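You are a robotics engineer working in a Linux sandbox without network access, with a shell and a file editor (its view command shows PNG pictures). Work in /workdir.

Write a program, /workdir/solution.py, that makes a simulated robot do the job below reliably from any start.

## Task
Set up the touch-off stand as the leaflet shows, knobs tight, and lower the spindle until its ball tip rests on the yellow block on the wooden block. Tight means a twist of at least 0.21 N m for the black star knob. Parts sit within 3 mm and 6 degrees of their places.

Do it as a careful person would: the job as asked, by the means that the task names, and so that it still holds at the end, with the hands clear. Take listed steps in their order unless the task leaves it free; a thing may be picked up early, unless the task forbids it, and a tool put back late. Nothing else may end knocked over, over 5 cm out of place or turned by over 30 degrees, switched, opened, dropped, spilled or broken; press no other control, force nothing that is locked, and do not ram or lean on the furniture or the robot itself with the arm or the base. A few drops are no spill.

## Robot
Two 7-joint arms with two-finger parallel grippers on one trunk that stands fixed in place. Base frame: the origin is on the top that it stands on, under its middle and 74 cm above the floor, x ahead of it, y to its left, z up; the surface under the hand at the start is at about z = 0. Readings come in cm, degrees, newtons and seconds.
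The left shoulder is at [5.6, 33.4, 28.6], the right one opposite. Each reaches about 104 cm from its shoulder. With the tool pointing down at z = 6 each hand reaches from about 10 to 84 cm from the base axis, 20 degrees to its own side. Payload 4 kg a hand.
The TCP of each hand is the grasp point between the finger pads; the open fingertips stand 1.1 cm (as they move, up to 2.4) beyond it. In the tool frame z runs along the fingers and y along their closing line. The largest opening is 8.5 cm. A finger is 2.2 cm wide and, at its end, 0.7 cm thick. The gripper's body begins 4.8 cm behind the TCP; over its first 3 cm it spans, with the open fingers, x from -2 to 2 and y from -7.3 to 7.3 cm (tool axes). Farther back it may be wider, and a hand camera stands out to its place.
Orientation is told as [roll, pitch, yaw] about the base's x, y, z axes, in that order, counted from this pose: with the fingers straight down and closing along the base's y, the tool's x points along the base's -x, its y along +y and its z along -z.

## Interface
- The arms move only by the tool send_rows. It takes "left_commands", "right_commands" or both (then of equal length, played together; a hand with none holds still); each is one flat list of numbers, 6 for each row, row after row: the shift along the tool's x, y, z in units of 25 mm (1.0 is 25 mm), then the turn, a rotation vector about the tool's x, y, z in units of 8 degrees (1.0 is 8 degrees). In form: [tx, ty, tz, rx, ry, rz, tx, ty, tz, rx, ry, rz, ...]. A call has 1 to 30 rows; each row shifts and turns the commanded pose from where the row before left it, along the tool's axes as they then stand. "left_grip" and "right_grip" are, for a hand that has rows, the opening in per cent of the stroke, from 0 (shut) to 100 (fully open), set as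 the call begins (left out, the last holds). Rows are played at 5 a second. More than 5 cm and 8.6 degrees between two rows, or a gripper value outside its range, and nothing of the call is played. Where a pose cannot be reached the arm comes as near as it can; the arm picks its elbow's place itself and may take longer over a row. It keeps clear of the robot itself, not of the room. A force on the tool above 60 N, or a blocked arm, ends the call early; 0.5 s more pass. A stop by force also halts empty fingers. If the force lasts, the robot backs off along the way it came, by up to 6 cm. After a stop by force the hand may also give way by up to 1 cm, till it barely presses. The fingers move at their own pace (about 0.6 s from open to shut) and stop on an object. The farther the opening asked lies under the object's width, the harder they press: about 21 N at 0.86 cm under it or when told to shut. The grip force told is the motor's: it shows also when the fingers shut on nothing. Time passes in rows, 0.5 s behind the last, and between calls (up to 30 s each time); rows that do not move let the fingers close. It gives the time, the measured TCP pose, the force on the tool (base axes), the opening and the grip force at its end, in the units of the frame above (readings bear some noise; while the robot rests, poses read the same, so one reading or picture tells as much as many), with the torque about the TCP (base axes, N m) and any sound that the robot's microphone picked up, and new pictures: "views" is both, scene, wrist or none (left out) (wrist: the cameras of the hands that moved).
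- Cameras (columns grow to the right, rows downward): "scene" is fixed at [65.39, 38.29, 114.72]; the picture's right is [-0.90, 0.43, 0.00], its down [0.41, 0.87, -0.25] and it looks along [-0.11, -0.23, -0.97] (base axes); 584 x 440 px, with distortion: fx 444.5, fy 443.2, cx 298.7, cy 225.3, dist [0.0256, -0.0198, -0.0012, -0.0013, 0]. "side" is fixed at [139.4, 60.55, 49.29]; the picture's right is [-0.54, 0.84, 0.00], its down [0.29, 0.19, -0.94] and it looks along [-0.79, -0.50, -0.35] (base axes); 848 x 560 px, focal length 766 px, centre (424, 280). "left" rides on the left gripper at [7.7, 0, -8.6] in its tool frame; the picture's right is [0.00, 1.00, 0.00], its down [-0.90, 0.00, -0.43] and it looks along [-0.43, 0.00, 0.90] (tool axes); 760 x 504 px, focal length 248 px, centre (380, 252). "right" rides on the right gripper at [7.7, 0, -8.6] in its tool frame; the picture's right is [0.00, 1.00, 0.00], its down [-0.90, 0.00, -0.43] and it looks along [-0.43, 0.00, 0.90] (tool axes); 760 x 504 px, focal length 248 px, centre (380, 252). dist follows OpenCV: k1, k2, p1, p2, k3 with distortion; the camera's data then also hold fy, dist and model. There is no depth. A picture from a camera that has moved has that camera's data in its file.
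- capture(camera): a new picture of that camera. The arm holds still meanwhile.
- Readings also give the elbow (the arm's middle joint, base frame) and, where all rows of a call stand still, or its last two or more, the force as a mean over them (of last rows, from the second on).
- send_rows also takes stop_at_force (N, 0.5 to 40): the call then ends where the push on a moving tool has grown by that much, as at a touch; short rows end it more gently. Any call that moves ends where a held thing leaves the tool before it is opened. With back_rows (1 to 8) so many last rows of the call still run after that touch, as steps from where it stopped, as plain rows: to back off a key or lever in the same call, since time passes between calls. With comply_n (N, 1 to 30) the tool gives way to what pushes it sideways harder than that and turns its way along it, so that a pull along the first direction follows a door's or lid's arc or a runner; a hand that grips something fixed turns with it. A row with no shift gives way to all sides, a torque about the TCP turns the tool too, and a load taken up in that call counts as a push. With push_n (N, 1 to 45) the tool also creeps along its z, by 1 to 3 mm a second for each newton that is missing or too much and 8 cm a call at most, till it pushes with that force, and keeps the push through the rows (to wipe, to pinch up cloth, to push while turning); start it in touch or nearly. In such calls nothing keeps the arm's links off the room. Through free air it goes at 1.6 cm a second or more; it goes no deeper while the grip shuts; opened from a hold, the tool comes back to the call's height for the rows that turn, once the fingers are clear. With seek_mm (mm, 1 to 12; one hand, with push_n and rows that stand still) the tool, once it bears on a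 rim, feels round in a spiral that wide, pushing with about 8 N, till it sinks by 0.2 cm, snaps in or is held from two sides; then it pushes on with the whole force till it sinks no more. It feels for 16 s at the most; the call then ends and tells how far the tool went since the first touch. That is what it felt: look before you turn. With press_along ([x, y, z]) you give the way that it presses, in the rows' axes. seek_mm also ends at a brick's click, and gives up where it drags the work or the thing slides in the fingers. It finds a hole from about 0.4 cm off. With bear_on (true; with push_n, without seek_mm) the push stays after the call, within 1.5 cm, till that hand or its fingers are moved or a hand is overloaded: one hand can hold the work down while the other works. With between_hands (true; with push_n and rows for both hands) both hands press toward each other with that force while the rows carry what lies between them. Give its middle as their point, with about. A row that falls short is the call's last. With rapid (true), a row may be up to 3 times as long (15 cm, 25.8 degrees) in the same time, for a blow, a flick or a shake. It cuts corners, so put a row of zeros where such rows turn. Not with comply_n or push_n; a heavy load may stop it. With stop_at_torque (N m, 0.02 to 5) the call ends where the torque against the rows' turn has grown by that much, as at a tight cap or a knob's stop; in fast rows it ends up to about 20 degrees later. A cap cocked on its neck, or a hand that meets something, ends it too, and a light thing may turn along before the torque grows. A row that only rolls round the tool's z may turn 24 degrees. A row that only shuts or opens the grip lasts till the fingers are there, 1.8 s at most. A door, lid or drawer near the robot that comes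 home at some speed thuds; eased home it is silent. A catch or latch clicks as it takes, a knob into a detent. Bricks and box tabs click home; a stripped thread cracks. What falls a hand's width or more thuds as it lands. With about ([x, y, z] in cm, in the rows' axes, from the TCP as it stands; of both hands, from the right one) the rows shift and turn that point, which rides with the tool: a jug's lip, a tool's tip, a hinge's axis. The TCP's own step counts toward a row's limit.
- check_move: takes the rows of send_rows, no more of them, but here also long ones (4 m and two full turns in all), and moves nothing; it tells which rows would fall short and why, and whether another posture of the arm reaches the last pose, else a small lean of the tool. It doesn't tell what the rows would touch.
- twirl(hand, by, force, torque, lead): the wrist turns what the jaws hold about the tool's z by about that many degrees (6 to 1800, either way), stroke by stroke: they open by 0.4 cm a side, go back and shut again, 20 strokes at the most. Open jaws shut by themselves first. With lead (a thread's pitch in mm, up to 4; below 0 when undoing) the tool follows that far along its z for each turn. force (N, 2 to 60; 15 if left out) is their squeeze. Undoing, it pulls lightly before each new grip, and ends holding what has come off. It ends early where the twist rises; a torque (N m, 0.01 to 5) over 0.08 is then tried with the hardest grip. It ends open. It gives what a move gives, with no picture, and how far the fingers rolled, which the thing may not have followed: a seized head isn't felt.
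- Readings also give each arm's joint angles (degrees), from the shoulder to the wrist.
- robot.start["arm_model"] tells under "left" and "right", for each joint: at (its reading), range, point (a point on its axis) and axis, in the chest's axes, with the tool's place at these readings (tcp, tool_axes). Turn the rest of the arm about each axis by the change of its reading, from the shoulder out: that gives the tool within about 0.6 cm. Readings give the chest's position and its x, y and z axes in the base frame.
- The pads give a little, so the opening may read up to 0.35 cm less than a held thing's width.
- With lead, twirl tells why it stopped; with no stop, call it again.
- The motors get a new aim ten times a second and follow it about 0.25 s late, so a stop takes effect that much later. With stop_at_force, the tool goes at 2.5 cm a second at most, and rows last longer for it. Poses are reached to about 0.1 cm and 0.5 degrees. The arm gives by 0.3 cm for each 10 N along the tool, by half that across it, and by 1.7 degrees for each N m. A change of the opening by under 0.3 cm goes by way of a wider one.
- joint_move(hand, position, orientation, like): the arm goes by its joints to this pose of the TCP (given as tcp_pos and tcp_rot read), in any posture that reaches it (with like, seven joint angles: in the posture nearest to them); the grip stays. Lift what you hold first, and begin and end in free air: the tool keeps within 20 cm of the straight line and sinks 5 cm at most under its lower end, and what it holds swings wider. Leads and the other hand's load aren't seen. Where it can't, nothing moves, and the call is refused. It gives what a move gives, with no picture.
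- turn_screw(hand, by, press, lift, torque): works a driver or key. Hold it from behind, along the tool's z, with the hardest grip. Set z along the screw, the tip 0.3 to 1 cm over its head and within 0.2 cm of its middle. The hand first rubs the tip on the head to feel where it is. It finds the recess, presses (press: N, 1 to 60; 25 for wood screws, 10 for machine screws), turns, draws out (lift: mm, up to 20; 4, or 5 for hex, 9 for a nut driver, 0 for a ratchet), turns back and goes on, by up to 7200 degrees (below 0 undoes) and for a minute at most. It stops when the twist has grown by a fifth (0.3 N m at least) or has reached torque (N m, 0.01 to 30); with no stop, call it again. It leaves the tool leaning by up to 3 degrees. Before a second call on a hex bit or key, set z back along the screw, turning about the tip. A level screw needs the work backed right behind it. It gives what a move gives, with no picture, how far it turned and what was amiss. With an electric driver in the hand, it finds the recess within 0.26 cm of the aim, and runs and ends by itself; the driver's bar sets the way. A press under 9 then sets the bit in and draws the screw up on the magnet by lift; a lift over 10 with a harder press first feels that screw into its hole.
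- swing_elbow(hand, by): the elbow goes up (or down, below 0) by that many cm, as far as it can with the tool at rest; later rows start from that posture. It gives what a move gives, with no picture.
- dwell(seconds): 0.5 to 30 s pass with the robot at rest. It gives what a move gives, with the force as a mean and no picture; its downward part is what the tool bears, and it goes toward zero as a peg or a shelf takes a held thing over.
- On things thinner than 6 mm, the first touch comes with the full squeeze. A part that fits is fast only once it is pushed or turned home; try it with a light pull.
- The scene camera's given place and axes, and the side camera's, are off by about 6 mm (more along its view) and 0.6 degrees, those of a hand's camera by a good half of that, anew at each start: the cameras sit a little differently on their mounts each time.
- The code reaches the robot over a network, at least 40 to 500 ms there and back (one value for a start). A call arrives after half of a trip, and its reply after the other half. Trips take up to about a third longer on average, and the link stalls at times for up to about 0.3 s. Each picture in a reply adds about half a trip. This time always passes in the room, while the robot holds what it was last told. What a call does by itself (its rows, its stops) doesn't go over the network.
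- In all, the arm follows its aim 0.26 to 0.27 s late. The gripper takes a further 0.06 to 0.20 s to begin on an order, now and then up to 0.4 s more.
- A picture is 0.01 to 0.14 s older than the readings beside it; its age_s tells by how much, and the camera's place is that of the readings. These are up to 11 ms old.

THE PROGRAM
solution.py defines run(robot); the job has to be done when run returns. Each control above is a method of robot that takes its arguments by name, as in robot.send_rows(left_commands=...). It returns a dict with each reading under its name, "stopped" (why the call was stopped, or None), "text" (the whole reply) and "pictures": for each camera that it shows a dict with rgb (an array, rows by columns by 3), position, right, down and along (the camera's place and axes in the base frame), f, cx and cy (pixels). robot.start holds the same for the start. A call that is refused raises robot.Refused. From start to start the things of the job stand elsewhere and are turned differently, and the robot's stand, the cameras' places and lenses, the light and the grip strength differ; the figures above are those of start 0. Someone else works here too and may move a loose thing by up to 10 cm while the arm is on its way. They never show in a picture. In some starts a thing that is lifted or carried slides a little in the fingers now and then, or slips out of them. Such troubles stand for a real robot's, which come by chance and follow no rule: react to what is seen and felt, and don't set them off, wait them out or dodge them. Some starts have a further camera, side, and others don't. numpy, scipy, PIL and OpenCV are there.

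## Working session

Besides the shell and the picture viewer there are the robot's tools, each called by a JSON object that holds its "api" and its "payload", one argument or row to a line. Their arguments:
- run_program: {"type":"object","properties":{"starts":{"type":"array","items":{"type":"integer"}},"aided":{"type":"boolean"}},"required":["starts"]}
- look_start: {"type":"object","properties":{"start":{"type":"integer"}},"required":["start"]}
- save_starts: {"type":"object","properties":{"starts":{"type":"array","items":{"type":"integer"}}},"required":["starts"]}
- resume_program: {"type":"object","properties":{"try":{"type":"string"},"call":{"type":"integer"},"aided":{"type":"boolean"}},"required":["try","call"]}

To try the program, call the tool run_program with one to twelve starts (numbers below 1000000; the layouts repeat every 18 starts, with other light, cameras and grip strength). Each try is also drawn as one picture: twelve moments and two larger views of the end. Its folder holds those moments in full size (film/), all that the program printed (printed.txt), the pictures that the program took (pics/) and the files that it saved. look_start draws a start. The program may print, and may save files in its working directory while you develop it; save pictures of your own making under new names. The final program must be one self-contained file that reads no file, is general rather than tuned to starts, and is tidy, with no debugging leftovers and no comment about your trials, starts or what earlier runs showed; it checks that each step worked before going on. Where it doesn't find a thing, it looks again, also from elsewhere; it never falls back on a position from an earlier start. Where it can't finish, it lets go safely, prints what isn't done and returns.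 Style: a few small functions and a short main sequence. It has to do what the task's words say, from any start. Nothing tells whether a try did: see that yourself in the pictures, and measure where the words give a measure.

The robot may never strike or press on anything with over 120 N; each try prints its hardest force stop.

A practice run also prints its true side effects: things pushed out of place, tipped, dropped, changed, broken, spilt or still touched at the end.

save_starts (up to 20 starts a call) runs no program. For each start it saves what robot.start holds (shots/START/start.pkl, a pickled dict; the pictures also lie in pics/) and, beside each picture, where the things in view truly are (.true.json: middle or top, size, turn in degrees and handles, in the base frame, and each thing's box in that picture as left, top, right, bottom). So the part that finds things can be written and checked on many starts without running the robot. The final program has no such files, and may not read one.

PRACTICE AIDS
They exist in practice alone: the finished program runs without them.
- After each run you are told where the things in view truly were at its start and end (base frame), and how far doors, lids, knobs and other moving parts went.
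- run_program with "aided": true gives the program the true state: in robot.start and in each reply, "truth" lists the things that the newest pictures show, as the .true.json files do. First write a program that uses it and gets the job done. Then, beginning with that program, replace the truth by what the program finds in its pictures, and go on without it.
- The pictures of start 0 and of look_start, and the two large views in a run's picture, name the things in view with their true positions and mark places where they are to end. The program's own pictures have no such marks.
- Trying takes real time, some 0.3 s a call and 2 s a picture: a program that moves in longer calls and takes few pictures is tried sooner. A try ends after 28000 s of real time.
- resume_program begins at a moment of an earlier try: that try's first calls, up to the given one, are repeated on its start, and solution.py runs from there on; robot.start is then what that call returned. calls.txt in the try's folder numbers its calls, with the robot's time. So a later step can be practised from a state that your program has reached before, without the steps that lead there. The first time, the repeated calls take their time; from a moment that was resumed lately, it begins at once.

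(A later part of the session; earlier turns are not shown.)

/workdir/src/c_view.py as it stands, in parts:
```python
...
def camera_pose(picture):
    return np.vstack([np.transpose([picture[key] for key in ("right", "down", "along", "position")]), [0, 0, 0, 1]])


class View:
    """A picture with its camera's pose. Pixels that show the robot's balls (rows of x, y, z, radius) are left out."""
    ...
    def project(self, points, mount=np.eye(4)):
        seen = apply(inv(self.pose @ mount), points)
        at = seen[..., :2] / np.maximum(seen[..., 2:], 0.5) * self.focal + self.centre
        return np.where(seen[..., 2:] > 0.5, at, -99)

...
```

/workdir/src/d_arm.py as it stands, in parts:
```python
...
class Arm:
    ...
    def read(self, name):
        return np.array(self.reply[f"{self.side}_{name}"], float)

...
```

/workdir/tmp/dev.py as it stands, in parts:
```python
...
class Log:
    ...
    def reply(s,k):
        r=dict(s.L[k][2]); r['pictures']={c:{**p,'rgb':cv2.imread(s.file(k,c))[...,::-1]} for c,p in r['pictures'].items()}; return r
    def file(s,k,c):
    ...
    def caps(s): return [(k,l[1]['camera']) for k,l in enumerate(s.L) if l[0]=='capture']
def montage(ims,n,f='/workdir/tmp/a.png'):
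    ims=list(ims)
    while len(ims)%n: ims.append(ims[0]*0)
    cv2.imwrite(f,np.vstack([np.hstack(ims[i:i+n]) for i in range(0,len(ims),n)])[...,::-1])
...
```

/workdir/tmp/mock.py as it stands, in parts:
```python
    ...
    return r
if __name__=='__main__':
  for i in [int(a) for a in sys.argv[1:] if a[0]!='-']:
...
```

```bash
cd /workdir; for s in 36 50; do echo "=========== $s"; grep -vE "recognise|gauge|stop [0-9]+ send_rows stopped in row [0-9]+ \(.*the force on|lowered True|twirl|laid down|^      posture" runs/011_start$s/printed.txt | sed -n '12,200p' | cut -c1-150 | awk '/installed second knob/{exit} {print}'; done
```

```text
=========== 36
  [20 t49/240]     spindle err [-0.04 -0.03  0.02] true tilt 90
  [24 t89/281] study wooden block [66.43 23.02  2.05] err [ 0.03  0.02 -0.05] true tilt 0
  [31 t105/298] picked wooden block left tilt 67 width 5.38 off [ 0.12  0.   -0.05  0.    0.1   0.  ]
  [34 t116/315] CHAOS dropped wooden block [69.61 22.1  10.54] tilt 150
  [38 t116/328] found wooden block [63.52 22.66  2.05] tilt 180 err [ 0.22  0.06 -0.05] true tilt 180
  [42 t133/347] study wooden block [63.25 22.57  2.05] err [-0.05 -0.03 -0.05] true tilt 180
the fingers missed the wooden block
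  [53 t156/381] study wooden block [63.44 22.68  2.05] err [-0.06 -0.02 -0.05] true tilt 180
the fingers missed the wooden block
  [64 t179/408] study wooden block [63.63 22.72  2.05] err [ 0.03  0.02 -0.05] true tilt 180
the fingers missed the wooden block
  [75 t202/438] study wooden block [63.76 22.72  2.05] err [-0.04  0.02 -0.05] true tilt 180
the fingers missed the wooden block
  [86 t224/465] study wooden block [64.01 22.77  2.05] err [ 0.01 -0.03 -0.05] true tilt 180
  [93 t239/482] picked wooden block left tilt 45 width 5.38 off [ 0.37  0.   -0.36 -0.    0.1   0.  ]
      REFUSED 94 joint_move it found no way there; nothing moved
      stop 95 joint_move stopped (left hand): the held thing left the tool; the commanded pose  [65.77, 15.88, 32.08] [-0.1, 0.4, 1.4] [-0.01, 0.18, -
the wooden block left the fingers
  [99 t245/504] found wooden block [76.09 13.67  2.05] tilt 180 err [ 0.19  0.07 -0.05] true tilt 180
  [102 t259/524] study wooden block [75.93 13.6   2.05] err [ 0.03  0.   -0.05] true tilt 180
      stop 109 send_rows stopped in row 4 (left hand): the held thing left the tool; the comman [75.45, 12.8, 8.85] [0.6, -0.5, 1.5] [0.05, -0.03, 0.0
the wooden block left the fingers
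  [113 t274/553] found wooden block [76.13 13.4   2.05] tilt 180 err [ 0.03 -0.   -0.05] true tilt 180
  [117 t292/577] study wooden block [76.13 13.4   2.05] err [ 0.03 -0.   -0.05] true tilt 180
  [124 t307/596] picked wooden block right tilt 38 width 5.44 off [-0.14  0.   -0.08  0.   -0.1   0.  ]
  [138 t351/661] study wooden block [40.18 31.34  6.  ] err [-0.02  0.04  0.  ] true tilt 90
  [145 t367/678] picked wooden block left tilt 53 width 5.39 off [ 0.04  0.    0.07  0.   -0.1   0.  ]
  [157 t395/717] study wooden block [54.89 30.96  2.05] err [-0.01 -0.04 -0.05] true tilt 0
  [164 t410/733] picked wooden block left tilt 7 width 5.42 off [-0.01 -0.   -0.02  0.   -0.2   0.  ]
      stop 165 joint_move stopped (left hand): the held thing left the tool; the commanded pose  [54.65, 24.18, 15.18] [-0.4, -1.0, 0.7] [0.1, -0.02, 
the wooden block left the fingers
  [169 t413/743] found wooden block [58.44 27.37  2.05] tilt 0 err [-0.06 -0.13 -0.05] true tilt 0
  [172 t419/753] study wooden block [58.43 27.53  2.05] err [-0.07  0.03 -0.05] true tilt 0
  [179 t434/768] picked wooden block left tilt 8 width 5.42 off [ 0.01  0.   -0.04  0.    0.1   0.  ]
  [188 t460/807] seated? wooden block True 0.78 [ 0.11  0.01 -0.05  0.03 -0.37 -0.24] err [ 0.09 -0.01 -0.05] true tilt 0
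  [188 t460/807] == installed wooden block True cpu 140
  [191 t468/819] study yellow block [89.16 14.81  1.2 ] err [-0.04  0.01 -0.  ] true tilt 0
  [198 t482/835] picked yellow block left tilt 52 width 3.94 off [0.14 0.   0.09 0.   0.   0.  ]
  [201 t493/851] CHAOS dropped yellow block [55.07 20.02  8.87] tilt 120
  [205 t493/869] found yellow block [47.21 19.39  1.2 ] tilt 0 err [-0.09 -0.11 -0.  ] true tilt 0
  [209 t505/887] study yellow block [47.25 19.5   1.2 ] err [-0.05  0.   -0.  ] true tilt 0
  [216 t520/902] picked yellow block left tilt 0 width 3.97 off [ 0.05  0.   -0.01 -0.   -0.2  -0.  ]
  [226 t541/938] seated? yellow block True 0.80 [ 0.06 -0.08  0.04  0.13 -1.46  0.39] err [-0.01 -0.11 -0.  ] true tilt 0
  [226 t541/938] == installed yellow block True cpu 154
  [231 t554/953] study bridge [87.81 -0.99  0.8 ] err [0.01 0.01 0.  ] true tilt 0
  [238 t570/972] picked bridge right tilt 52 width 5.41 off [ 0.04  0.    0.04  0.   -0.    0.  ]
      REFUSED 239 joint_move it found no way there; nothing moved
      REFUSED 240 joint_move it found no way there; nothing moved
      REFUSED 241 joint_move it found no way there; nothing moved
the right arm finds no way
  [255 t607/1024] study bridge [40.02 31.04  0.8 ] err [-0.08  0.04  0.  ] true tilt 0
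the hand met something over the bridge
  [265 t624/1045] study bridge [35.14 31.87  0.8 ] err [ 0.04 -0.03  0.  ] true tilt 0
the bridge needs another grip
  [270 t637/1062] study bridge [35.13 31.86  0.8 ] err [ 0.03 -0.04  0.  ] true tilt 0
  [277 t655/1081] picked bridge right tilt 8 width 5.41 off [-0.03 -0.    0.05  0.    0.1   0.  ]
  [286 t673/1108] seated? bridge True 0.85 [ 0.01  0.01  0.04 -0.04  0.08 -0.04] err [-0.01 -0.01  0.  ] true tilt 0
  [286 t673/1108] == installed bridge True cpu 166
  [290 t694/1144] study first knob [22.33  2.19  1.15] err [ 0.03 -0.01 -0.05] true tilt 0
  [297 t711/1160] picked first knob left tilt 53 width 3.2 off [ 0.07  0.    0.13 -0.   -0.   -0.  ]
  [300 t723/1177] CHAOS dropped first knob [36.79 24.24  7.65] tilt 135
  [304 t723/1214] found first knob [ -6.   -10.53   1.15] tilt 0 err [-27.   -28.23  -0.05] true tilt 0
the first knob is not where it seemed to be
  [315 t766/1334] found first knob [41.52 34.73  1.15] tilt 180 err [-2.58 -0.07 -0.05] true tilt 180
the right arm finds no way
the first knob is not where it seemed to be
  [325 t814/1531] found first knob [ 50.62 -43.33   1.15] tilt 0 err [ 29.62 -61.03  -0.05] true tilt 0
the first knob is not where it seemed to be
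  [333 t860/1709] found first knob [50.54 10.51 14.84] tilt 90 err [  6.44 -24.29  13.64] true tilt 180
the first knob is not where it seemed to be
  [341 t907/1834] found first knob [ 59.98 -43.65   1.15] tilt 0 err [ 38.98 -61.35  -0.05] true tilt 0
the first knob is not where it seemed to be
  [349 t953/1997] found first knob [41.8  34.82  1.15] tilt 180 err [-2.3   0.02 -0.05] true tilt 180
the first knob is not where it seemed to be
the first knob is hard to find
  [444 t1304/2771] study first knob [20.97 17.7   1.15] err [-0.03 -0.   -0.05] true tilt 0
  [451 t1319/2783] picked first knob right tilt 0 width 2.96 off [-0.01  0.   -0.07  0.   -0.1   0.  ]
  [460 t1357/2824] == installed first knob True cpu 690
  [464 t1373/2855] study second knob [44.   34.87  1.15] err [-0.1   0.07 -0.05] true tilt 180
  [471 t1388/2878] picked second knob left tilt 8 width 1.87 off [ 0.05  0.    0.02  0.   -0.    0.  ]
  [474 t1394/2890] CHAOS dropped second knob [63.81  6.21  7.9 ] tilt 180
  [478 t1394/2913] found second knob [69.7   4.09  1.15] tilt 180 err [-1.7  -0.91 -0.05] true tilt 180
  [482 t1428/2971] study second knob [71.36  5.04  1.15] err [-0.04  0.04 -0.05] true tilt 180
  [489 t1444/2995] picked second knob left tilt 60 width 1.9 off [-0.03 -0.   -0.03 -0.    0.2   0.  ]
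  [502 t1478/3061] study second knob [57.82 31.03  1.61] err [ 0.02 -0.07  0.01] true tilt 90
  [509 t1494/3085] picked second knob left tilt 37 width 2.96 off [ 0.1   0.   -0.09  0.   -0.    0.  ]
  [516 t1512/3128] lowered False off [-0.11  0.   -0.83  0.3   0.33  0.18] tool tilt 60
  [522 t1527/3152] study second knob [69.78 31.02  1.15] err [-0.02  0.02 -0.05] true tilt 0
  [529 t1542/3164] picked second knob left tilt 0 width 3.05 off [-0.18  0.    0.02  0.    0.2   0.  ]
=========== 50
  [20 t49/181]     spindle err [0.03 0.01 0.02] true tilt 90
  [24 t84/222] study wooden block [ 6.79 12.87  2.05] err [-0.01 -0.13 -0.05] true tilt 0
  [31 t99/239] picked wooden block right tilt 45 width 5.4 off [ 0.18  0.   -0.1   0.   -0.    0.  ]
  [34 t111/266] CHAOS dropped wooden block [37.97 -4.29 11.91] tilt 135
  [38 t111/304] found wooden block [40.46 -4.4   6.  ] tilt 90 err [ 0.96 -0.4   0.  ] true tilt 90
  [42 t141/347] study wooden block [39.95 -4.02  6.  ] err [0.35 0.08 0.  ] true tilt 90
the wooden block needs another grip
  [46 t155/366] study wooden block [39.57 -4.19  6.  ] err [-0.03 -0.09  0.  ] true tilt 90
  [53 t171/381] picked wooden block right tilt 37 width 5.39 off [-0.1   0.    0.08  0.   -0.    0.  ]
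  [60 t192/421] lowered False off [ 0.08 -0.21 -0.79 -0.06  0.24  0.22] tool tilt 52
  [66 t203/437] study wooden block [ 53.24 -32.27   2.05] err [-0.06 -0.07 -0.05] true tilt 0
  [73 t218/453] picked wooden block right tilt 7 width 5.4 off [-0.01  0.   -0.02  0.   -0.2   0.  ]
  [82 t244/491] seated? wooden block True 0.79 [ 0.02 -0.05 -0.03  0.09  0.36  0.06] err [ 0.02  0.08 -0.05] true tilt 0
  [82 t244/491] == installed wooden block True cpu 94
  [86 t255/512] study yellow block [19.6 16.5  1.2] err [-0.  0. -0.] true tilt 0
  [93 t271/527] picked yellow block left tilt 45 width 3.94 off [ 0.04 -0.    0.06 -0.   -0.1  -0.  ]
      REFUSED 94 joint_move it found no way there; nothing moved
      stop 97 send_rows None [16.32, 4.77, 12.99] [-17.9, 1.8, -0.2] [0.1, 0.27, 0.09] ['heard: thud']
  [97 t282/543] CHAOS dropped yellow block [16.27  3.22 12.93] tilt 135
  [101 t282/571] found yellow block [27.55 14.41  1.2 ] tilt 0 err [ 0.45  0.51 -0.  ] true tilt 180
  [106 t314/606] study yellow block [27.23 13.93  1.2 ] err [ 0.13  0.03 -0.  ] true tilt 180
the yellow block needs another grip
  [110 t332/630] study yellow block [27.19 13.91  1.2 ] err [ 0.09  0.01 -0.  ] true tilt 180
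  [117 t348/647] picked yellow block left tilt 30 width 5.98 off [ 0.03  0.    0.02 -0.    0.    0.  ]
  [130 t381/698] study yellow block [52.93 49.04  2.  ] err [ 0.03 -0.06 -0.  ] true tilt 90
  [137 t397/714] picked yellow block left tilt 30 width 5.94 off [-0.03 -0.    0.08 -0.   -0.1  -0.  ]
  [150 t424/751] study yellow block [53.06 52.06  1.24] err [-0.04 -0.04  0.04] true tilt 0
  [157 t439/766] picked yellow block left tilt 0 width 5.94 off [ 0.14 -0.    0.11 -0.    0.1   0.  ]
  [168 t463/805] seated? yellow block True 0.80 [ 0.01 -0.01  0.06  0.66  0.07  0.62] err [ 0.02 -0.02 -0.  ] true tilt 0
  [168 t463/805] == installed yellow block True cpu 139
  [174 t480/829] study bridge [36.2  28.79  0.8 ] err [ 0.   -0.01  0.  ] true tilt 0
  [181 t494/846] picked bridge right tilt 22 width 5.41 off [-0.09 -0.   -0.12  0.   -0.1   0.  ]
      REFUSED 183 joint_move it found no way there; nothing moved
      REFUSED 185 joint_move it found no way there; nothing moved
      stop 188 send_rows None [30.31, 11.23, 18.77] [1.8, -0.3, 0.0] [0.01, -0.02, 0.03] ['heard: thud']
  [188 t507/866] CHAOS dropped bridge [29.4  12.74 18.97] tilt 120
  [192 t507/884] found bridge [30.69 10.76  2.2 ] tilt 0 err [ 1.29 -1.94 -6.8 ] true tilt 123
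  [196 t521/906] study bridge [28.37 12.61  2.2 ] err [0.07 0.21 0.4 ] true tilt 174
the bridge needs another grip
  [199 t526/917] study bridge [28.39 12.59  2.2 ] err [0.09 0.19 0.4 ] true tilt 174
  [206 t540/934] picked bridge right tilt 0 width 5.38 off [ 0.09  0.   -0.02 -0.    0.1   0.  ]
  [218 t576/995] seated? bridge True 0.85 [ 0.01  0.06 -0.   -0.07 -0.33 -0.31] err [ 0.02 -0.02  0.  ] true tilt 180
  [218 t576/995] == installed bridge True cpu 158
  [222 t594/1028] study first knob [13.92 -1.3   1.15] err [ 0.12  0.1  -0.05] true tilt 0
  [229 t609/1046] picked first knob right tilt 45 width 2.95 off [-0.08 -0.   -0.14 -0.    0.1  -0.  ]
  [232 t621/1063] CHAOS dropped first knob [24.32 14.75  8.77] tilt 120
  [236 t621/1092] found first knob [30.36 12.63  1.3 ] tilt 65 err [ 0.36 -0.17 -0.1 ] true tilt 66
  [240 t654/1139] study first knob [30.14 12.77  1.3 ] err [ 0.14 -0.03 -0.1 ] true tilt 66
  [247 t669/1155] picked first knob right tilt 27 width 3.27 off [-0.02  0.   -0.11  0.    0.3   0.  ]
the first knob left the fingers
  [287 t790/1424] found first knob [27.53 -0.75  6.8 ] tilt 65 err [ 2.23 40.95  5.6 ] true tilt 0
  [290 t824/1502] study first knob [27.6  -0.88  6.65] err [ 2.3  40.82  5.45] true tilt 0
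the first knob cannot be got at as it lies
  [293 t856/1747] study first knob [27.69 -0.98  6.65] err [ 2.39 40.72  5.45] true tilt 0
the first knob cannot be got at as it lies
  [296 t889/1964] study first knob [27.59 -0.71  6.65] err [ 2.29 40.99  5.45] true tilt 0
the first knob cannot be got at as it lies
  [299 t922/2131] study first knob [27.77 -0.61  6.65] err [ 2.47 41.09  5.45] true tilt 0
the first knob cannot be got at as it lies
  [302 t954/2292] study first knob [27.93 -0.38  6.65] err [ 2.63 41.32  5.45] true tilt 0
the first knob cannot be got at as it lies
  [305 t986/2430] study first knob [28.04 -0.31  6.65] err [ 2.74 41.39  5.45] true tilt 0
the first knob cannot be got at as it lies
  [308 t1018/2538] study first knob [28.08 -0.27  6.65] err [ 2.78 41.43  5.45] true tilt 0
the first knob cannot be got at as it lies
the first knob is not where it seemed to be
  [321 t1089/2750] found first knob [27.48 -9.68  6.8 ] tilt 65 err [ 2.18 32.02  5.6 ] true tilt 0
  [324 t1117/2801] study first knob [27.47 -9.51  6.65] err [ 2.17 32.19  5.45] true tilt 0
the first knob cannot be got at as it lies
  [327 t1151/2920] study first knob [27.76 -9.29  6.65] err [ 2.46 32.41  5.45] true tilt 0
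the first knob cannot be got at as it lies
the first knob is not where it seemed to be
the first knob is not where it seemed to be
  [352 t1254/3190] found first knob [ 57.15 -31.38   1.44] tilt 90 err [ 0.05  0.02 -0.06] true tilt 90
the first knob is not where it seemed to be
  [359 t1270/3242] found first knob [ 57.81 -32.03   1.44] tilt 90 err [ 0.71 -0.63 -0.06] true tilt 90
the first knob is not where it seemed to be
the first knob is hard to find
  [439 t1537/3740] study first knob [ 25.3  -41.76   1.15] err [-0.   -0.06 -0.05] true tilt 0
  [446 t1552/3762] picked first knob right tilt 15 width 2.95 off [-0.04  0.    0.06  0.   -0.1   0.  ]
  [457 t1573/3799] study first knob [ 49.98 -55.9    1.18] err [-0.12 -0.   -0.02] true tilt 0
  [464 t1587/3814] picked first knob right tilt 0 width 2.93 off [ 0.14  0.   -0.11  0.   -0.18  0.  ]
  [473 t1626/3864] == installed first knob True cpu 1311
  [476 t1634/3878] study second knob [ 57.07 -31.36   1.44] err [-0.03  0.04 -0.06] true tilt 90
  [483 t1649/3896] picked second knob right tilt 37 width 3.26 off [-0.05  0.   -0.1   0.   -0.1   0.  ]
  [486 t1660/3912] CHAOS dropped second knob [ 13.4  -17.35   9.89] tilt 180
  [490 t1660/3933] found second knob [ 10.41 -18.36   1.44] tilt 90 err [ 0.01  0.04 -0.06] true tilt 90
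  [495 t1691/3961] study second knob [ 10.33 -18.4    1.44] err [-0.07  0.   -0.06] true tilt 90
  [502 t1706/3976] picked second knob left tilt 30 width 3.19 off [-0.    0.   -0.01  0.    0.2   0.  ]
      stop 506 send_rows stopped in row 1 (left hand): the held thing left the tool; the comman [52.62, 50.28, 10.63] [-0.8, 0.7, 0.1] [-0.03, 0.02, 0
the second knob left the fingers
  [512 t1728/4028] found second knob [ 59.28 -12.09   1.15] tilt 0 err [ 33.78 -15.89 -14.15] true tilt 0
the second knob is not where it seemed to be
  [520 t1753/4073] found second knob [47.86 55.41  1.3 ] tilt 65 err [ 0.06  0.11 -0.  ] true tilt 65
  [524 t1783/4097] study second knob [47.75 55.29  1.3 ] err [-0.05 -0.01 -0.  ] true tilt 65
  [531 t1798/4110] picked second knob left tilt 27 width 3.18 off [-0.03  0.   -0.02  0.   -0.2   0.  ]
  [543 t1824/4148] study second knob [52.99 52.19  1.15] err [-0.01 -0.01 -0.05] true tilt 0
  [550 t1840/4162] picked second knob left tilt 0 width 3.22 off [-0.03  0.    0.14  0.   -0.1   0.  ]
```

```bash
cd /workdir && for s in 40 41 45 47 43 42; do echo "=========== $s"; grep -vE "recognise|gauge|stop [0-9]+ send_rows stopped in row [0-9]+ \(.*the force on|lowered True|twirl|laid down|^      posture|\] picked|seated\?.*True" runs/011_start$s/printed.txt | sed -n '13,300p' | awk '/CHAOS dropped spindle/{exit} {print}' | grep -vE "study.*err \[ ?-?0\.[01][0-9]? +-?0\.[01]?[0-9]? +-?0\.[01]?[0-9]? *\]" | cut -c1-135 | sed 's/  */ /g' ; done
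```

```text
=========== 40
the hand met something over the wooden block
 [52 t157/318] == installed wooden block True cpu 51
 [65 t189/357] CHAOS dropped yellow block [66.01 -3.76 11.88] tilt 90
 [69 t189/388] found yellow block [69.12 10.19 1.2 ] tilt 180 err [-0.08 0.29 -0.8 ] true tilt 90
the yellow block needs another grip
 [136 t366/616] == installed yellow block True cpu 91
 REFUSED 148 joint_move it found no way there; nothing moved
 [151 t405/661] CHAOS dropped bridge [ 38.55 -13.93 14.8 ] tilt 150
 [155 t405/675] found bridge [ 39.45 -19.36 0.8 ] tilt 0 err [ 0.15 -4.86 -7.9 ] true tilt 127
the bridge needs another grip
 [179 t458/741] == installed bridge True cpu 102
 [194 t513/817] CHAOS dropped first knob [45.1 -9.92 11.68] tilt 135
 [198 t513/846] found first knob [-4.57 20.69 1.15] tilt 0 err [-28.47 24.19 -0.05] true tilt 180
the first knob is not where it seemed to be
 [206 t539/916] found first knob [55.55 -7.62 6.8 ] tilt 65 err [31.65 -4.12 5.6 ] true tilt 180
the first knob is not where it seemed to be
 [222 t621/1059] found first knob [23.65 -3.72 1.15] tilt 180 err [-0.25 -0.22 -0.05] true tilt 180
 stop 234 joint_move stopped (left hand): the held thing left the tool; the commanded pose [25.97, -12.47, 10.53] [-0.8, -1.4, -0
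the first knob left the fingers
 [238 t682/1181] found first knob [ 9.09 -19.5 1.15] tilt 180 err [-1.31 0.1 -0.05] true tilt 180
 [242 t722/1243] study first knob [ 10.53 -19.61 1.52] err [ 0.13 -0.01 0.32] true tilt 180
 [298 t880/1477] == installed first knob True cpu 285
 [312 t917/1545] CHAOS dropped second knob [62.52 -2.67 10.34] tilt 90
 [316 t917/1601] found second knob [67.49 1.21 1.15] tilt 180 err [-0.41 0.31 -0.05] true tilt 180
the second knob needs another grip
 [343 t1033/1891] study second knob [ 56.5 -30.14 1.44] err [ 0. -0.04 -0.06] true tilt 90
 [379 t1132/2063] == installed second knob True cpu 367
 stop 390 joint_move stopped (right hand): the held thing left the tool; the commanded pose [88.67, -14.87, 17.42] [0.6, -2.5, -0.
the bushing left the fingers
 [394 t1176/2143] found bushing [95.64 0.56 1.55] tilt 0 err [ 0.44 -0.24 -0.05] true tilt 0
 [435 t1283/2346] == installed bushing True cpu 399
 stop 449 send_rows None [56.52, -25.02, 13.61] [-0.4, 0.1, 0.6] [-0.02, 0.01, 0.0] ['heard: thud']
=========== 41
 REFUSED 33 joint_move it found no way there; nothing moved
 stop 36 send_rows None [37.24, -24.8, 14.13] [0.6, 0.3, -1.1] [0.0, -0.01, 0.02] ['heard: thud']
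 [36 t116/357] CHAOS dropped wooden block [ 37.23 -23.53 15.05] tilt 150
 [40 t116/386] found wooden block [ 33.24 -12.23 6. ] tilt 90 err [ 0.14 -0.13 0. ] true tilt 90
 [79 t226/524] == installed wooden block True cpu 121
 [94 t272/588] CHAOS dropped yellow block [37.25 -3.08 9.81] tilt 135
 [98 t272/600] found yellow block [30.44 4.89 1.2 ] tilt 0 err [-0.56 -0.01 -0. ] true tilt 0
 [118 t326/664] == installed yellow block True cpu 136
 [132 t368/712] CHAOS dropped bridge [ 33. -23.4 13.86] tilt 135
 [136 t368/723] found bridge [ 27.55 -24.03 0.8 ] tilt 0 err [-5.05 -1.43 -7.8 ] true tilt 128
 [141 t381/737] study bridge [ 32.8 -18.26 0.8 ] err [-0. 0.04 0. ] true tilt 180
the bridge needs another grip
 [161 t424/794] == installed bridge True cpu 150
 [176 t472/857] CHAOS dropped first knob [51.5 2.34 9.3 ] tilt 135
 [180 t472/904] found first knob [48.74 2.32 1.15] tilt 180 err [ 0.04 0.02 -0.05] true tilt 180
 [242 t669/1174] == installed first knob True cpu 220
 stop 256 send_rows None [30.67, -4.61, 12.42] [0.1, -0.1, 0.3] [-0.02, 0.03, 0.0] ['heard: thud']
 [256 t706/1225] CHAOS dropped second knob [29.32 -5.38 11.49] tilt 90
 [260 t706/1253] found second knob [ 15.68 -18.35 1.44] tilt 90 err [-0.02 0.05 -0.06] true tilt 90
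the fingers missed the second knob
the second knob is not where it seemed to be
 [335 t922/1615] == installed second knob True cpu 275
 [349 t972/1723] CHAOS dropped bushing [ 64.15 -24.11 8.67] tilt 120
 [353 t972/1755] found bushing [ 66.16 -22.47 2.37] tilt 80 err [ 0.36 0.53 -0.03] true tilt 79
 [374 t1029/1843] == installed bushing True cpu 303
=========== 45
 stop 33 send_rows None [30.89, 22.17, 16.53] [0.9, 0.1, 0.6] [-0.01, -0.01, -0.01] ['heard: thud']
 [33 t114/340] CHAOS dropped wooden block [29.62 21.43 15.92] tilt 90
 [37 t114/351] found wooden block [21.85 38.08 2.05] tilt 0 err [-0.25 0.18 -0.05] true tilt 0
 [59 t175/424] == installed wooden block True cpu 97
 REFUSED 71 joint_move it found no way there; nothing moved
 REFUSED 73 joint_move it found no way there; nothing moved
 [76 t214/473] CHAOS dropped yellow block [35.69 1.06 11.75] tilt 150
 [80 t214/492] found yellow block [35.02 -4.27 1.2 ] tilt 180 err [-0.08 0.13 -0. ] true tilt 0
the yellow block needs another grip
 [103 t284/585] == installed yellow block True cpu 124
 [117 t323/638] CHAOS dropped bridge [ 12.76 -10.97 17.44] tilt 135
 [128 t342/676] found bridge [ 0.55 -7.18 0.8 ] tilt 0 err [-11.25 2.32 -9.5 ] true tilt 90
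the bridge is not where it seemed to be
 [153 t404/760] == installed bridge True cpu 150
 [167 t460/842] CHAOS dropped first knob [35.9 -4.37 11.52] tilt 135
 [171 t460/912] found first knob [ 33.01 -22.2 1.15] tilt 0 err [-1.19 0.7 -0.05] true tilt 0
 [191 t559/1019] == installed first knob True cpu 213
 [202 t590/1086] found second knob [ 45.81 -27.42 1.15] tilt 180 err [ 0.11 -0.02 -0.05] true tilt 180
 [205 t612/1127] study second knob [ 45.94 -27.64 1.15] err [ 0.24 -0.24 -0.05] true tilt 180
the second knob needs another grip
the second knob needs another grip
 [268 t797/1416] == installed second knob True cpu 290
 [282 t847/1497] CHAOS dropped bushing [ 31.38 -10.67 9.21] tilt 120
 [286 t847/1537] found bushing [ 37.75 -15.4 1.55] tilt 180 err [-1.55 -0.6 -0.05] true tilt 180
the bushing needs another grip
the bushing needs another grip
 [333 t995/1846] == installed bushing True cpu 359
 stop 347 send_rows None [28.75, 23.75, 11.9] [-0.2, -0.3, -0.6] [-0.02, 0.0, -0.01] ['heard: thud']
=========== 47
 [33 t121/282] CHAOS dropped wooden block [37.85 -7.83 12.9 ] tilt 135
 [37 t121/305] found wooden block [ 40.28 -12.15 6. ] tilt 90 err [ 1.18 -1.65 0. ] true tilt 90
the wooden block is not where it seemed to be
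 [47 t151/362] found wooden block [ 39.07 -10.51 6. ] tilt 90 err [-0.03 -0.01 0. ] true tilt 90
the wooden block is not where it seemed to be
 [60 t184/426] found wooden block [ 36.13 -12.05 2.7 ] tilt 90 err [-2.97 -1.55 -3.3 ] true tilt 90
the wooden block needs another grip
the wooden block is not where it seemed to be
 [75 t229/494] found wooden block [ 35.91 -11.34 2.05] tilt 180 err [-3.19 -0.84 -3.95] true tilt 90
the wooden block needs another grip
the wooden block is not where it seemed to be
 [91 t278/580] found wooden block [ 35.93 -11.37 2.05] tilt 180 err [-3.17 -0.87 -3.95] true tilt 90
the wooden block needs another grip
the wooden block is not where it seemed to be
 [119 t350/699] found wooden block [ 41.5 -14.01 2.05] tilt 180 err [ 2.4 -3.51 -3.95] true tilt 90
 [124 t373/730] study wooden block [ 37.55 -10.6 2.05] err [-1.55 -0.1 -3.95] true tilt 90
the wooden block needs another grip
 [128 t389/753] study wooden block [ 36.81 -11.91 6.09] err [0.31 0.39 0.09] true tilt 90
the wooden block needs another grip
the wooden block needs another grip
 [172 t515/936] == installed wooden block True cpu 199
 stop 186 send_rows None [17.83, -0.88, 12.13] [-11.6, 10.8, 1.1] [0.02, -0.05, 0.22] ['heard: thud']
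 [186 t558/994] CHAOS dropped yellow block [16.76 -2.19 12.54] tilt 150
 [190 t558/1013] found yellow block [14.78 8.65 1.2 ] tilt 180 err [ 1.38 -1.45 -0. ] true tilt 180
 [248 t716/1212] == installed yellow block True cpu 228
 stop 262 send_rows None [34.97, -7.58, 19.29] [0.0, -0.6, 0.0] [0.01, 0.02, 0.02] ['heard: thud']
 [262 t755/1262] CHAOS dropped bridge [36.47 -6.71 18.56] tilt 90
 [266 t755/1274] found bridge [ 43.97 -12.56 0.8 ] tilt 0 err [ 7.57 -5.86 -9.5 ] true tilt 90
the bridge is not where it seemed to be
 [283 t812/1404] found bridge [44.91 1.18 0.8 ] tilt 0 err [ 0.11 -0.02 0. ] true tilt 0
 [303 t856/1464] == installed bridge True cpu 267
the first knob is not where it seemed to be
 [311 t878/1558] found first knob [ 38.98 -20.89 1.15] tilt 0 err [ 1.08 -1.89 -0.05] true tilt 0
 [331 t954/1680] == installed first knob True cpu 303
 [335 t977/1742] study second knob [ 34.5 -40.41 1.15] err [ 0. -0.01 -0.05] true tilt 0
 REFUSED 344 joint_move it found no way there; nothing moved
 stop 347 send_rows None [12.52, 2.71, 11.41] [1.0, 0.3, -0.1] [0.01, 0.01, 0.01] ['heard: thud']
 [347 t1012/1794] CHAOS dropped second knob [11.01 2.7 11.83] tilt 150
 [351 t1012/1848] found second knob [37.63 44.07 1.15] tilt 0 err [17.03 39.47 -0.35] true tilt 90
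the second knob is not where it seemed to be
 [360 t1051/1942] found second knob [ 30.93 -43.83 1.15] tilt 0 err [ 5.43 -37.63 -14.15] true tilt 0
the second knob is not where it seemed to be
 [368 t1080/2040] found second knob [70.49 -0.93 1.44] tilt 90 err [ 44.99 5.27 -13.86] true tilt 0
the second knob is not where it seemed to be
 [376 t1128/2160] found second knob [62.31 10.32 1.15] tilt 0 err [41.71 5.72 -0.35] true tilt 90
the second knob is not where it seemed to be
 [385 t1162/2235] found second knob [41.43 48.63 1.15] tilt 0 err [20.83 44.03 -0.35] true tilt 90
the second knob is not where it seemed to be
 [394 t1201/2348] found second knob [ 78.02 -72.65 1.3 ] tilt 65 err [ 52.52 -66.45 -14. ] true tilt 0
the second knob is not where it seemed to be
 [403 t1248/2464] found second knob [27.1 46. 1.15] tilt 0 err [ 6.5 41.4 -0.35] true tilt 90
the second knob is not where it seemed to be
 [412 t1291/2553] found second knob [ 30.67 -27.48 2.55] tilt 0 err [ 5.17 -21.28 -12.75] true tilt 0
the second knob is not where it seemed to be
 [420 t1319/2633] found second knob [ 25.67 -13.58 14.7 ] tilt 65 err [ 0.17 -7.38 -0.6 ] true tilt 0
the second knob is not where it seemed to be
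 [430 t1372/2740] found second knob [ 31.31 -24.14 2.55] tilt 0 err [ 5.81 -17.94 -12.75] true tilt 0
the second knob is not where it seemed to be
 [441 t1422/2842] found second knob [29.09 40.67 1.15] tilt 0 err [ 8.49 36.07 -0.35] true tilt 90
the second knob is not where it seemed to be
 [448 t1461/2920] found second knob [35.02 39.55 1.3 ] tilt 65 err [14.42 34.95 -0.2 ] true tilt 90
the second knob is not where it seemed to be
 [469 t1544/3070] found second knob [20.54 4.64 1.44] tilt 90 err [-0.06 0.04 -0.06] true tilt 90
 [508 t1656/3247] == installed second knob True cpu 702
 stop 521 send_rows None [29.88, -32.29, 12.05] [-0.8, -0.3, -0.2] [-0.03, -0.02, -0.01] ['heard: thud']
 [521 t1693/3302] CHAOS dropped bushing [ 29.05 -31.04 12.94] tilt 150
 [525 t1693/3314] found bushing [ 26.98 -16.42 15.77] tilt 80 err [-8.52 22.28 13.27] true tilt 50
the bushing is not where it seemed to be
 [550 t1766/3392] == installed bushing True cpu 719
=========== 43
 REFUSED 31 joint_move it found no way there; nothing moved
 [34 t120/291] CHAOS dropped wooden block [67.28 13.14 13.05] tilt 150
 [38 t120/312] found wooden block [67.52 17.11 2.05] tilt 180 err [-0.28 0.01 -0.05] true tilt 180
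 [119 t342/635] == installed wooden block True cpu 104
 [132 t384/689] CHAOS dropped yellow block [69. 16.48 8.62] tilt 135
 [136 t384/701] found yellow block [68.92 18.29 1.2 ] tilt 180 err [ 0.02 -0.01 -0. ] true tilt 180
 [177 t488/832] == installed yellow block True cpu 129
 [191 t527/882] CHAOS dropped bridge [62.81 19.05 14.6 ] tilt 150
 [195 t527/898] found bridge [61.48 23.82 0.8 ] tilt 0 err [-1.32 4.02 -8.7 ] true tilt 133
the bridge is not where it seemed to be
 [202 t544/927] study bridge [64.6 16.81 2.2 ] err [0.1 0.31 0.6 ] true tilt 163
the fingers missed the bridge
 [213 t564/953] study bridge [66.09 18.72 2.2 ] err [-0.41 0.52 1.4 ] true tilt 180
the fingers missed the bridge
 [224 t583/974] study bridge [66.23 18.85 2.2 ] err [-0.27 0.65 1.4 ] true tilt 180
the fingers missed the bridge
 [235 t603/999] study bridge [65.7 18.54 2.2 ] err [-0.5 0.64 1.4 ] true tilt 180
 [252 t639/1044] == installed bridge True cpu 146
 REFUSED 265 joint_move it found no way there; nothing moved
 [268 t699/1142] CHAOS dropped first knob [42.74 15.16 10.4 ] tilt 135
the first knob is hard to find
 [354 t1017/2074] study first knob [16. 13.38 1.15] err [ 0. -0.02 -0.05] true tilt 0
 [370 t1072/2158] == installed first knob True cpu 434
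 [370 t1072/2190] CHAOS no grip second knob
the second knob is not where it seemed to be
 [379 t1113/2350] found second knob [53.7 6.97 14.84] tilt 90 err [-5.1 -2.53 -0.46] true tilt 0
the second knob is not where it seemed to be
 [406 t1235/2584] study second knob [70.1 31.49 1.44] err [ 0. -0.01 -0.16] true tilt 90
the second knob needs another grip
 [409 t1243/2605] study second knob [70.1 31.41 1.44] err [ 0. -0.09 -0.16] true tilt 90
 [445 t1343/2798] == installed second knob True cpu 557
 stop 458 send_rows None [70.0, 12.86, 12.1] [0.6, 0.6, 0.2] [0.04, -0.01, -0.01] ['heard: thud']
 [458 t1383/2857] CHAOS dropped bushing [70. 11.43 12.99] tilt 150
 [462 t1383/2871] found bushing [67.25 18.85 1.55] tilt 0 err [-0.85 -0.65 -0.05] true tilt 0
the fingers missed the bushing
the bushing is not where it seemed to be
 [497 t1462/3018] == installed bushing True cpu 585
 stop 510 send_rows None [49.44, 24.99, 12.05] [-1.3, -0.3, -0.1] [-0.02, -0.03, 0.0] ['heard: thud']
=========== 42
 [35 t131/260] CHAOS dropped wooden block [58.63 1.27 13.81] tilt 150
 [39 t131/280] found wooden block [62.05 2.3 6. ] tilt 90 err [-0.35 0. 0. ] true tilt 90
 [79 t258/456] == installed wooden block True cpu 72
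 stop 91 joint_move stopped (right hand): the held thing left the tool; the commanded pose [55.7, 2.83, 9.98] [-0.2, 0.3, -0.1] [0
the yellow block left the fingers
 [95 t304/538] found yellow block [54.5 1.86 1.2 ] tilt 180 err [-0.3 -0.04 -0. ] true tilt 180
 REFUSED 128 joint_move it found no way there; nothing moved
 stop 129 joint_move stopped (left hand): the held thing left the tool; the commanded pose [54.89, -28.0, 16.85] [0.6, 0.0, 0.0] 
the yellow block left the fingers
 [133 t410/684] found yellow block [ 66.74 -31.82 1.2 ] tilt 0 err [ 0.34 -0.02 -0. ] true tilt 0
 [154 t475/762] == installed yellow block True cpu 112
 REFUSED 167 joint_move it found no way there; nothing moved
 REFUSED 169 joint_move it found no way there; nothing moved
 [172 t530/835] CHAOS dropped bridge [45.16 3. 13.64] tilt 150
 [176 t530/848] found bridge [43.18 5.16 0.8 ] tilt 0 err [-2.32 2.66 -6.8 ] true tilt 137
 [190 t583/932] make_reachable done
 [212 t650/1023] shove done
 [212 t650/1023] make_reachable done
 [216 t650/1033] found bridge [44.59 2.43 0.8 ] tilt 0 err [-0.11 0.03 0. ] true tilt 180
 stop 227 send_rows stopped in row 4 (right hand): the held thing left the tool; the comma [44.62, 2.65, 7.19] [0.7, 0.7, -0.4] [0
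the bridge left the fingers
 [231 t678/1074] found bridge [44.75 2.51 0.8 ] tilt 0 err [0.05 0.11 0. ] true tilt 180
 stop 241 send_rows stopped in row 4 (right hand): the held thing left the tool; the comma [44.86, 2.48, 10.26] [0.4, -0.2, -0.1] 
the bridge left the fingers
 [245 t703/1115] found bridge [45.14 1.34 0.8 ] tilt 0 err [0.04 0.04 0. ] true tilt 180
 [265 t748/1180] == installed bridge True cpu 174
 [279 t789/1237] CHAOS dropped first knob [ 55.89 -20.4 7.94] tilt 90
 [283 t789/1287] found first knob [ 54.24 -19.5 1.3 ] tilt 65 err [-0.96 0.2 -0. ] true tilt 65
 [322 t932/1495] == installed first knob True cpu 220
 [336 t979/1579] CHAOS dropped second knob [ 64.05 -16.83 8.52] tilt 120
 [340 t979/1634] found second knob [ 61.98 -27.28 1.15] tilt 180 err [-0.92 0.12 -0.05] true tilt 180
 stop 372 joint_move stopped (right hand): the held thing left the tool; the commanded pose [57.02, -27.06, 12.87] [0.2, 0.0, 0.1]
the second knob left the fingers
 [376 t1107/1940] found second knob [ 33.63 -34.59 1.15] tilt 180 err [-0.07 -0.19 -0.05] true tilt 180
 stop 387 send_rows stopped in row 3 (right hand): the held thing left the tool; the comma [34.4, -35.66, 8.04] [0.4, 0.2, -0.6] [
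the second knob left the fingers
 [391 t1155/2068] found second knob [ 32.26 -33.18 1.3 ] tilt 65 err [-1.24 0.32 -0. ] true tilt 65
 [412 t1241/2200] == installed second knob True cpu 334
 REFUSED 424 joint_move it found no way there; nothing moved
 stop 425 joint_move stopped (right hand): the held thing left the tool; the commanded pose [41.83, -8.61, 16.96] [-0.7, 0.0, -0.2
the bushing left the fingers
 [429 t1279/2300] found bushing [ 27.06 -24.03 1.55] tilt 180 err [-0.04 0.27 -0.05] true tilt 180
 [471 t1401/2559] == installed bushing True cpu 365
 stop 485 send_rows None [49.38, -22.53, 13.27] [0.2, -0.6, 0.9] [0.0, 0.03, 0.01] ['heard: thud']
```

```bash
cd /workdir && export OMP_NUM_THREADS=1 OPENBLAS_NUM_THREADS=1 && sed -n '/CHAOS dropped first knob/,/first knob is hard/p' runs/011_start36/printed.txt | cut -c1-170 | head -40; cat > tmp/t47.py <<'E'
exec(open('/workdir/tmp/dev.py').read())
g=Log('011_start36'); print([(k,c) for k,c in g.caps() if 298<k<360])
print([t for t in g.L[304][2]['truth'] if 'knob' in t['name']])
E
python3 tmp/t47.py
```

```text
  [300 t723/1177] CHAOS dropped first knob [36.79 24.24  7.65] tilt 135
  [304 t723/1214] found first knob [ -6.   -10.53   1.15] tilt 0 err [-27.   -28.23  -0.05] true tilt 0
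  [311 t766/1278] recognise first knob merit -0.09 shown 1.00 moved [ 0.03 -0.09  0.  ] tilt 0
the first knob is not where it seemed to be
  [315 t766/1334] found first knob [41.52 34.73  1.15] tilt 180 err [-2.58 -0.07 -0.05] true tilt 180
the right arm finds no way
  [321 t814/1451] recognise first knob merit 0.42 shown 1.00 moved [2.46 0.3  0.15] tilt 65
the first knob is not where it seemed to be
  [325 t814/1531] found first knob [ 50.62 -43.33   1.15] tilt 0 err [ 29.62 -61.03  -0.05] true tilt 0
  [329 t860/1652] recognise first knob merit 0.36 shown 0.54 moved [-0.13 -0.12  0.  ] tilt 0
the first knob is not where it seemed to be
  [333 t860/1709] found first knob [50.54 10.51 14.84] tilt 90 err [  6.44 -24.29  13.64] true tilt 180
  [337 t907/1752] recognise first knob merit 0.02 shown 1.00 moved [0.14 0.09 0.  ] tilt 90
the first knob is not where it seemed to be
  [341 t907/1834] found first knob [ 59.98 -43.65   1.15] tilt 0 err [ 38.98 -61.35  -0.05] true tilt 0
  [345 t953/1930] recognise first knob merit 0.37 shown 0.43 moved [0.   0.14 0.15] tilt 65
the first knob is not where it seemed to be
  [349 t953/1997] found first knob [41.8  34.82  1.15] tilt 180 err [-2.3   0.02 -0.05] true tilt 180
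  [353 t1000/2074] recognise first knob merit 0.43 shown 1.00 moved [2.2  0.17 0.15] tilt 65
the first knob is not where it seemed to be
the first knob is hard to find
[(301, 'left'), (302, 'right'), (303, 'scene'), (304, 'side'), (311, 'right'), (312, 'left'), (313, 'right'), (314, 'scene'), (315, 'side'), (321, 'left'), (322, 'left'), (323, 'right'), (324, 'scene'), (325, 'side'), (329, 'right'), (330, 'left'), (331, 'right'), (332, 'scene'), (333, 'side'), (337, 'left'), (338, 'left'), (339, 'right'), (340, 'scene'), (341, 'side'), (345, 'right'), (346, 'left'), (347, 'right'), (348, 'scene'), (349, 'side'), (353, 'left'), (354, 'left'), (355, 'right'), (356, 'scene'), (357, 'side')]
[{'name': 'black star knob', 'centre': [44.1, 34.8, 1.2], 'size': [3.2, 3.0, 2.4], 'yaw': -117.0, 'tilt': 180, 'foot_top_z': [0.0, 2.4]}, {'name': 'black star knob', 'centre': [21.0, 17.7, 1.2], 'size': [3.2, 3.0, 2.4], 'yaw': 110.0, 'tilt': 0, 'foot_top_z': [0.0, 2.4]}]
```

```bash
cd /workdir && export OMP_NUM_THREADS=1 OPENBLAS_NUM_THREADS=1 && cat > tmp/t47.py <<'E'
exec(open('/workdir/tmp/dev.py').read())
def crop(g,k,pt,half=45,out=300):
    (c,p),=g.reply(k)['pictures'].items(); v=View(p,camera_pose(p),[]); u=v.project(np.array([pt],float))[0]
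    im=cv2.getRectSubPix(v.rgb.clip(0,255).astype(np.uint8),(2*half,2*half),tuple(map(float,u))); im=cv2.resize(im,(out,out),interpolation=cv2.INTER_CUBIC)
    cv2.putText(im,f'{g.i}:{k} {c}',(3,14),0,.45,(255,0,255),1); return im
if __name__=='__main__':
    g=Log('011_start36'); h=Log('011_start50'); print([(k,c) for k,c in h.caps() if 280<k<365])
    ims=[crop(g,303,(44.1,34.8,1.2),20),crop(g,304,(44.1,34.8,1.2),20),crop(g,321,(44.1,34.8,1.2)),crop(g,353,(44.1,34.8,1.2)),crop(g,329,(50.6,-43.3,1.2)),
      crop(h,290,(27.6,-.8,6.7)),crop(h,293,(27.6,-.8,6.7)),crop(h,324,(27.5,-9.6,6.7)),crop(h,355,(57.1,-31.4,1.5)),crop(h,362,(57.1,-31.4,1.5))]
    montage(ims,5)
E
python3 tmp/t47.py; sed -n '/247 t669/,/first knob is hard/p' runs/011_start50/printed.txt | grep -E "recognise|stop|left the|gauge|lowered" | cut -c1-170
```

```text
[(281, 'right'), (284, 'right'), (287, 'right'), (290, 'right'), (293, 'right'), (296, 'right'), (299, 'right'), (302, 'right'), (305, 'right'), (308, 'right'), (311, 'right'), (312, 'left'), (313, 'right'), (314, 'scene'), (315, 'side'), (318, 'right'), (321, 'right'), (324, 'right'), (327, 'right'), (330, 'right'), (333, 'right'), (334, 'left'), (335, 'right'), (336, 'scene'), (337, 'side'), (340, 'right'), (343, 'right'), (346, 'right'), (349, 'right'), (352, 'right'), (355, 'right'), (356, 'left'), (357, 'right'), (358, 'scene'), (359, 'side'), (362, 'right'), (363, 'left'), (364, 'right')]
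  [250 t676/1170] gauge 0.58 0.64 0.78 0.62 0.81 slid [-0.57  0.    0.73] ry -3.2 err [ 0.01  0.02 -1.03] true tilt 2
the first knob left the fingers
  [290 t824/1502] recognise first knob merit 0.51 shown 0.88 moved [ 0.06 -0.13 -0.15] tilt 0
  [293 t856/1747] recognise first knob merit 0.52 shown 0.72 moved [ 0.09 -0.1   0.  ] tilt 0
  [296 t889/1964] recognise first knob merit 0.57 shown 0.76 moved [-0.1   0.27  0.  ] tilt 0
  [299 t922/2131] recognise first knob merit 0.52 shown 0.67 moved [0.18 0.1  0.  ] tilt 0
  [302 t954/2292] recognise first knob merit 0.53 shown 0.74 moved [0.17 0.23 0.  ] tilt 0
  [305 t986/2430] recognise first knob merit 0.56 shown 0.85 moved [ 0.1   0.07 -0.  ] tilt 0
  [308 t1018/2538] recognise first knob merit 0.54 shown 0.90 moved [0.04 0.03 0.  ] tilt 0
  [311 t1051/2650] recognise first knob merit 0.39 shown 0.74 moved [-0.24  0.49  0.  ] tilt 0
  [324 t1117/2801] recognise first knob merit 0.53 shown 0.96 moved [-0.01  0.17 -0.15] tilt 0
  [327 t1151/2920] recognise first knob merit 0.50 shown 0.73 moved [ 0.29  0.22 -0.  ] tilt 0
  [330 t1184/3034] recognise first knob merit 0.41 shown 0.68 moved [-0.12  0.4   0.  ] tilt 0
  [333 t1194/3055] recognise first knob merit 0.32 shown 1.00 moved [ 1.32 -0.17  0.15] tilt 65
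  [355 t1270/3211] recognise first knob merit 0.48 shown 1.00 moved [-0.16  0.07  0.  ] tilt 90
  [362 t1298/3267] recognise first knob merit 0.43 shown 1.00 moved [-0.85  0.72  0.  ] tilt 90
```

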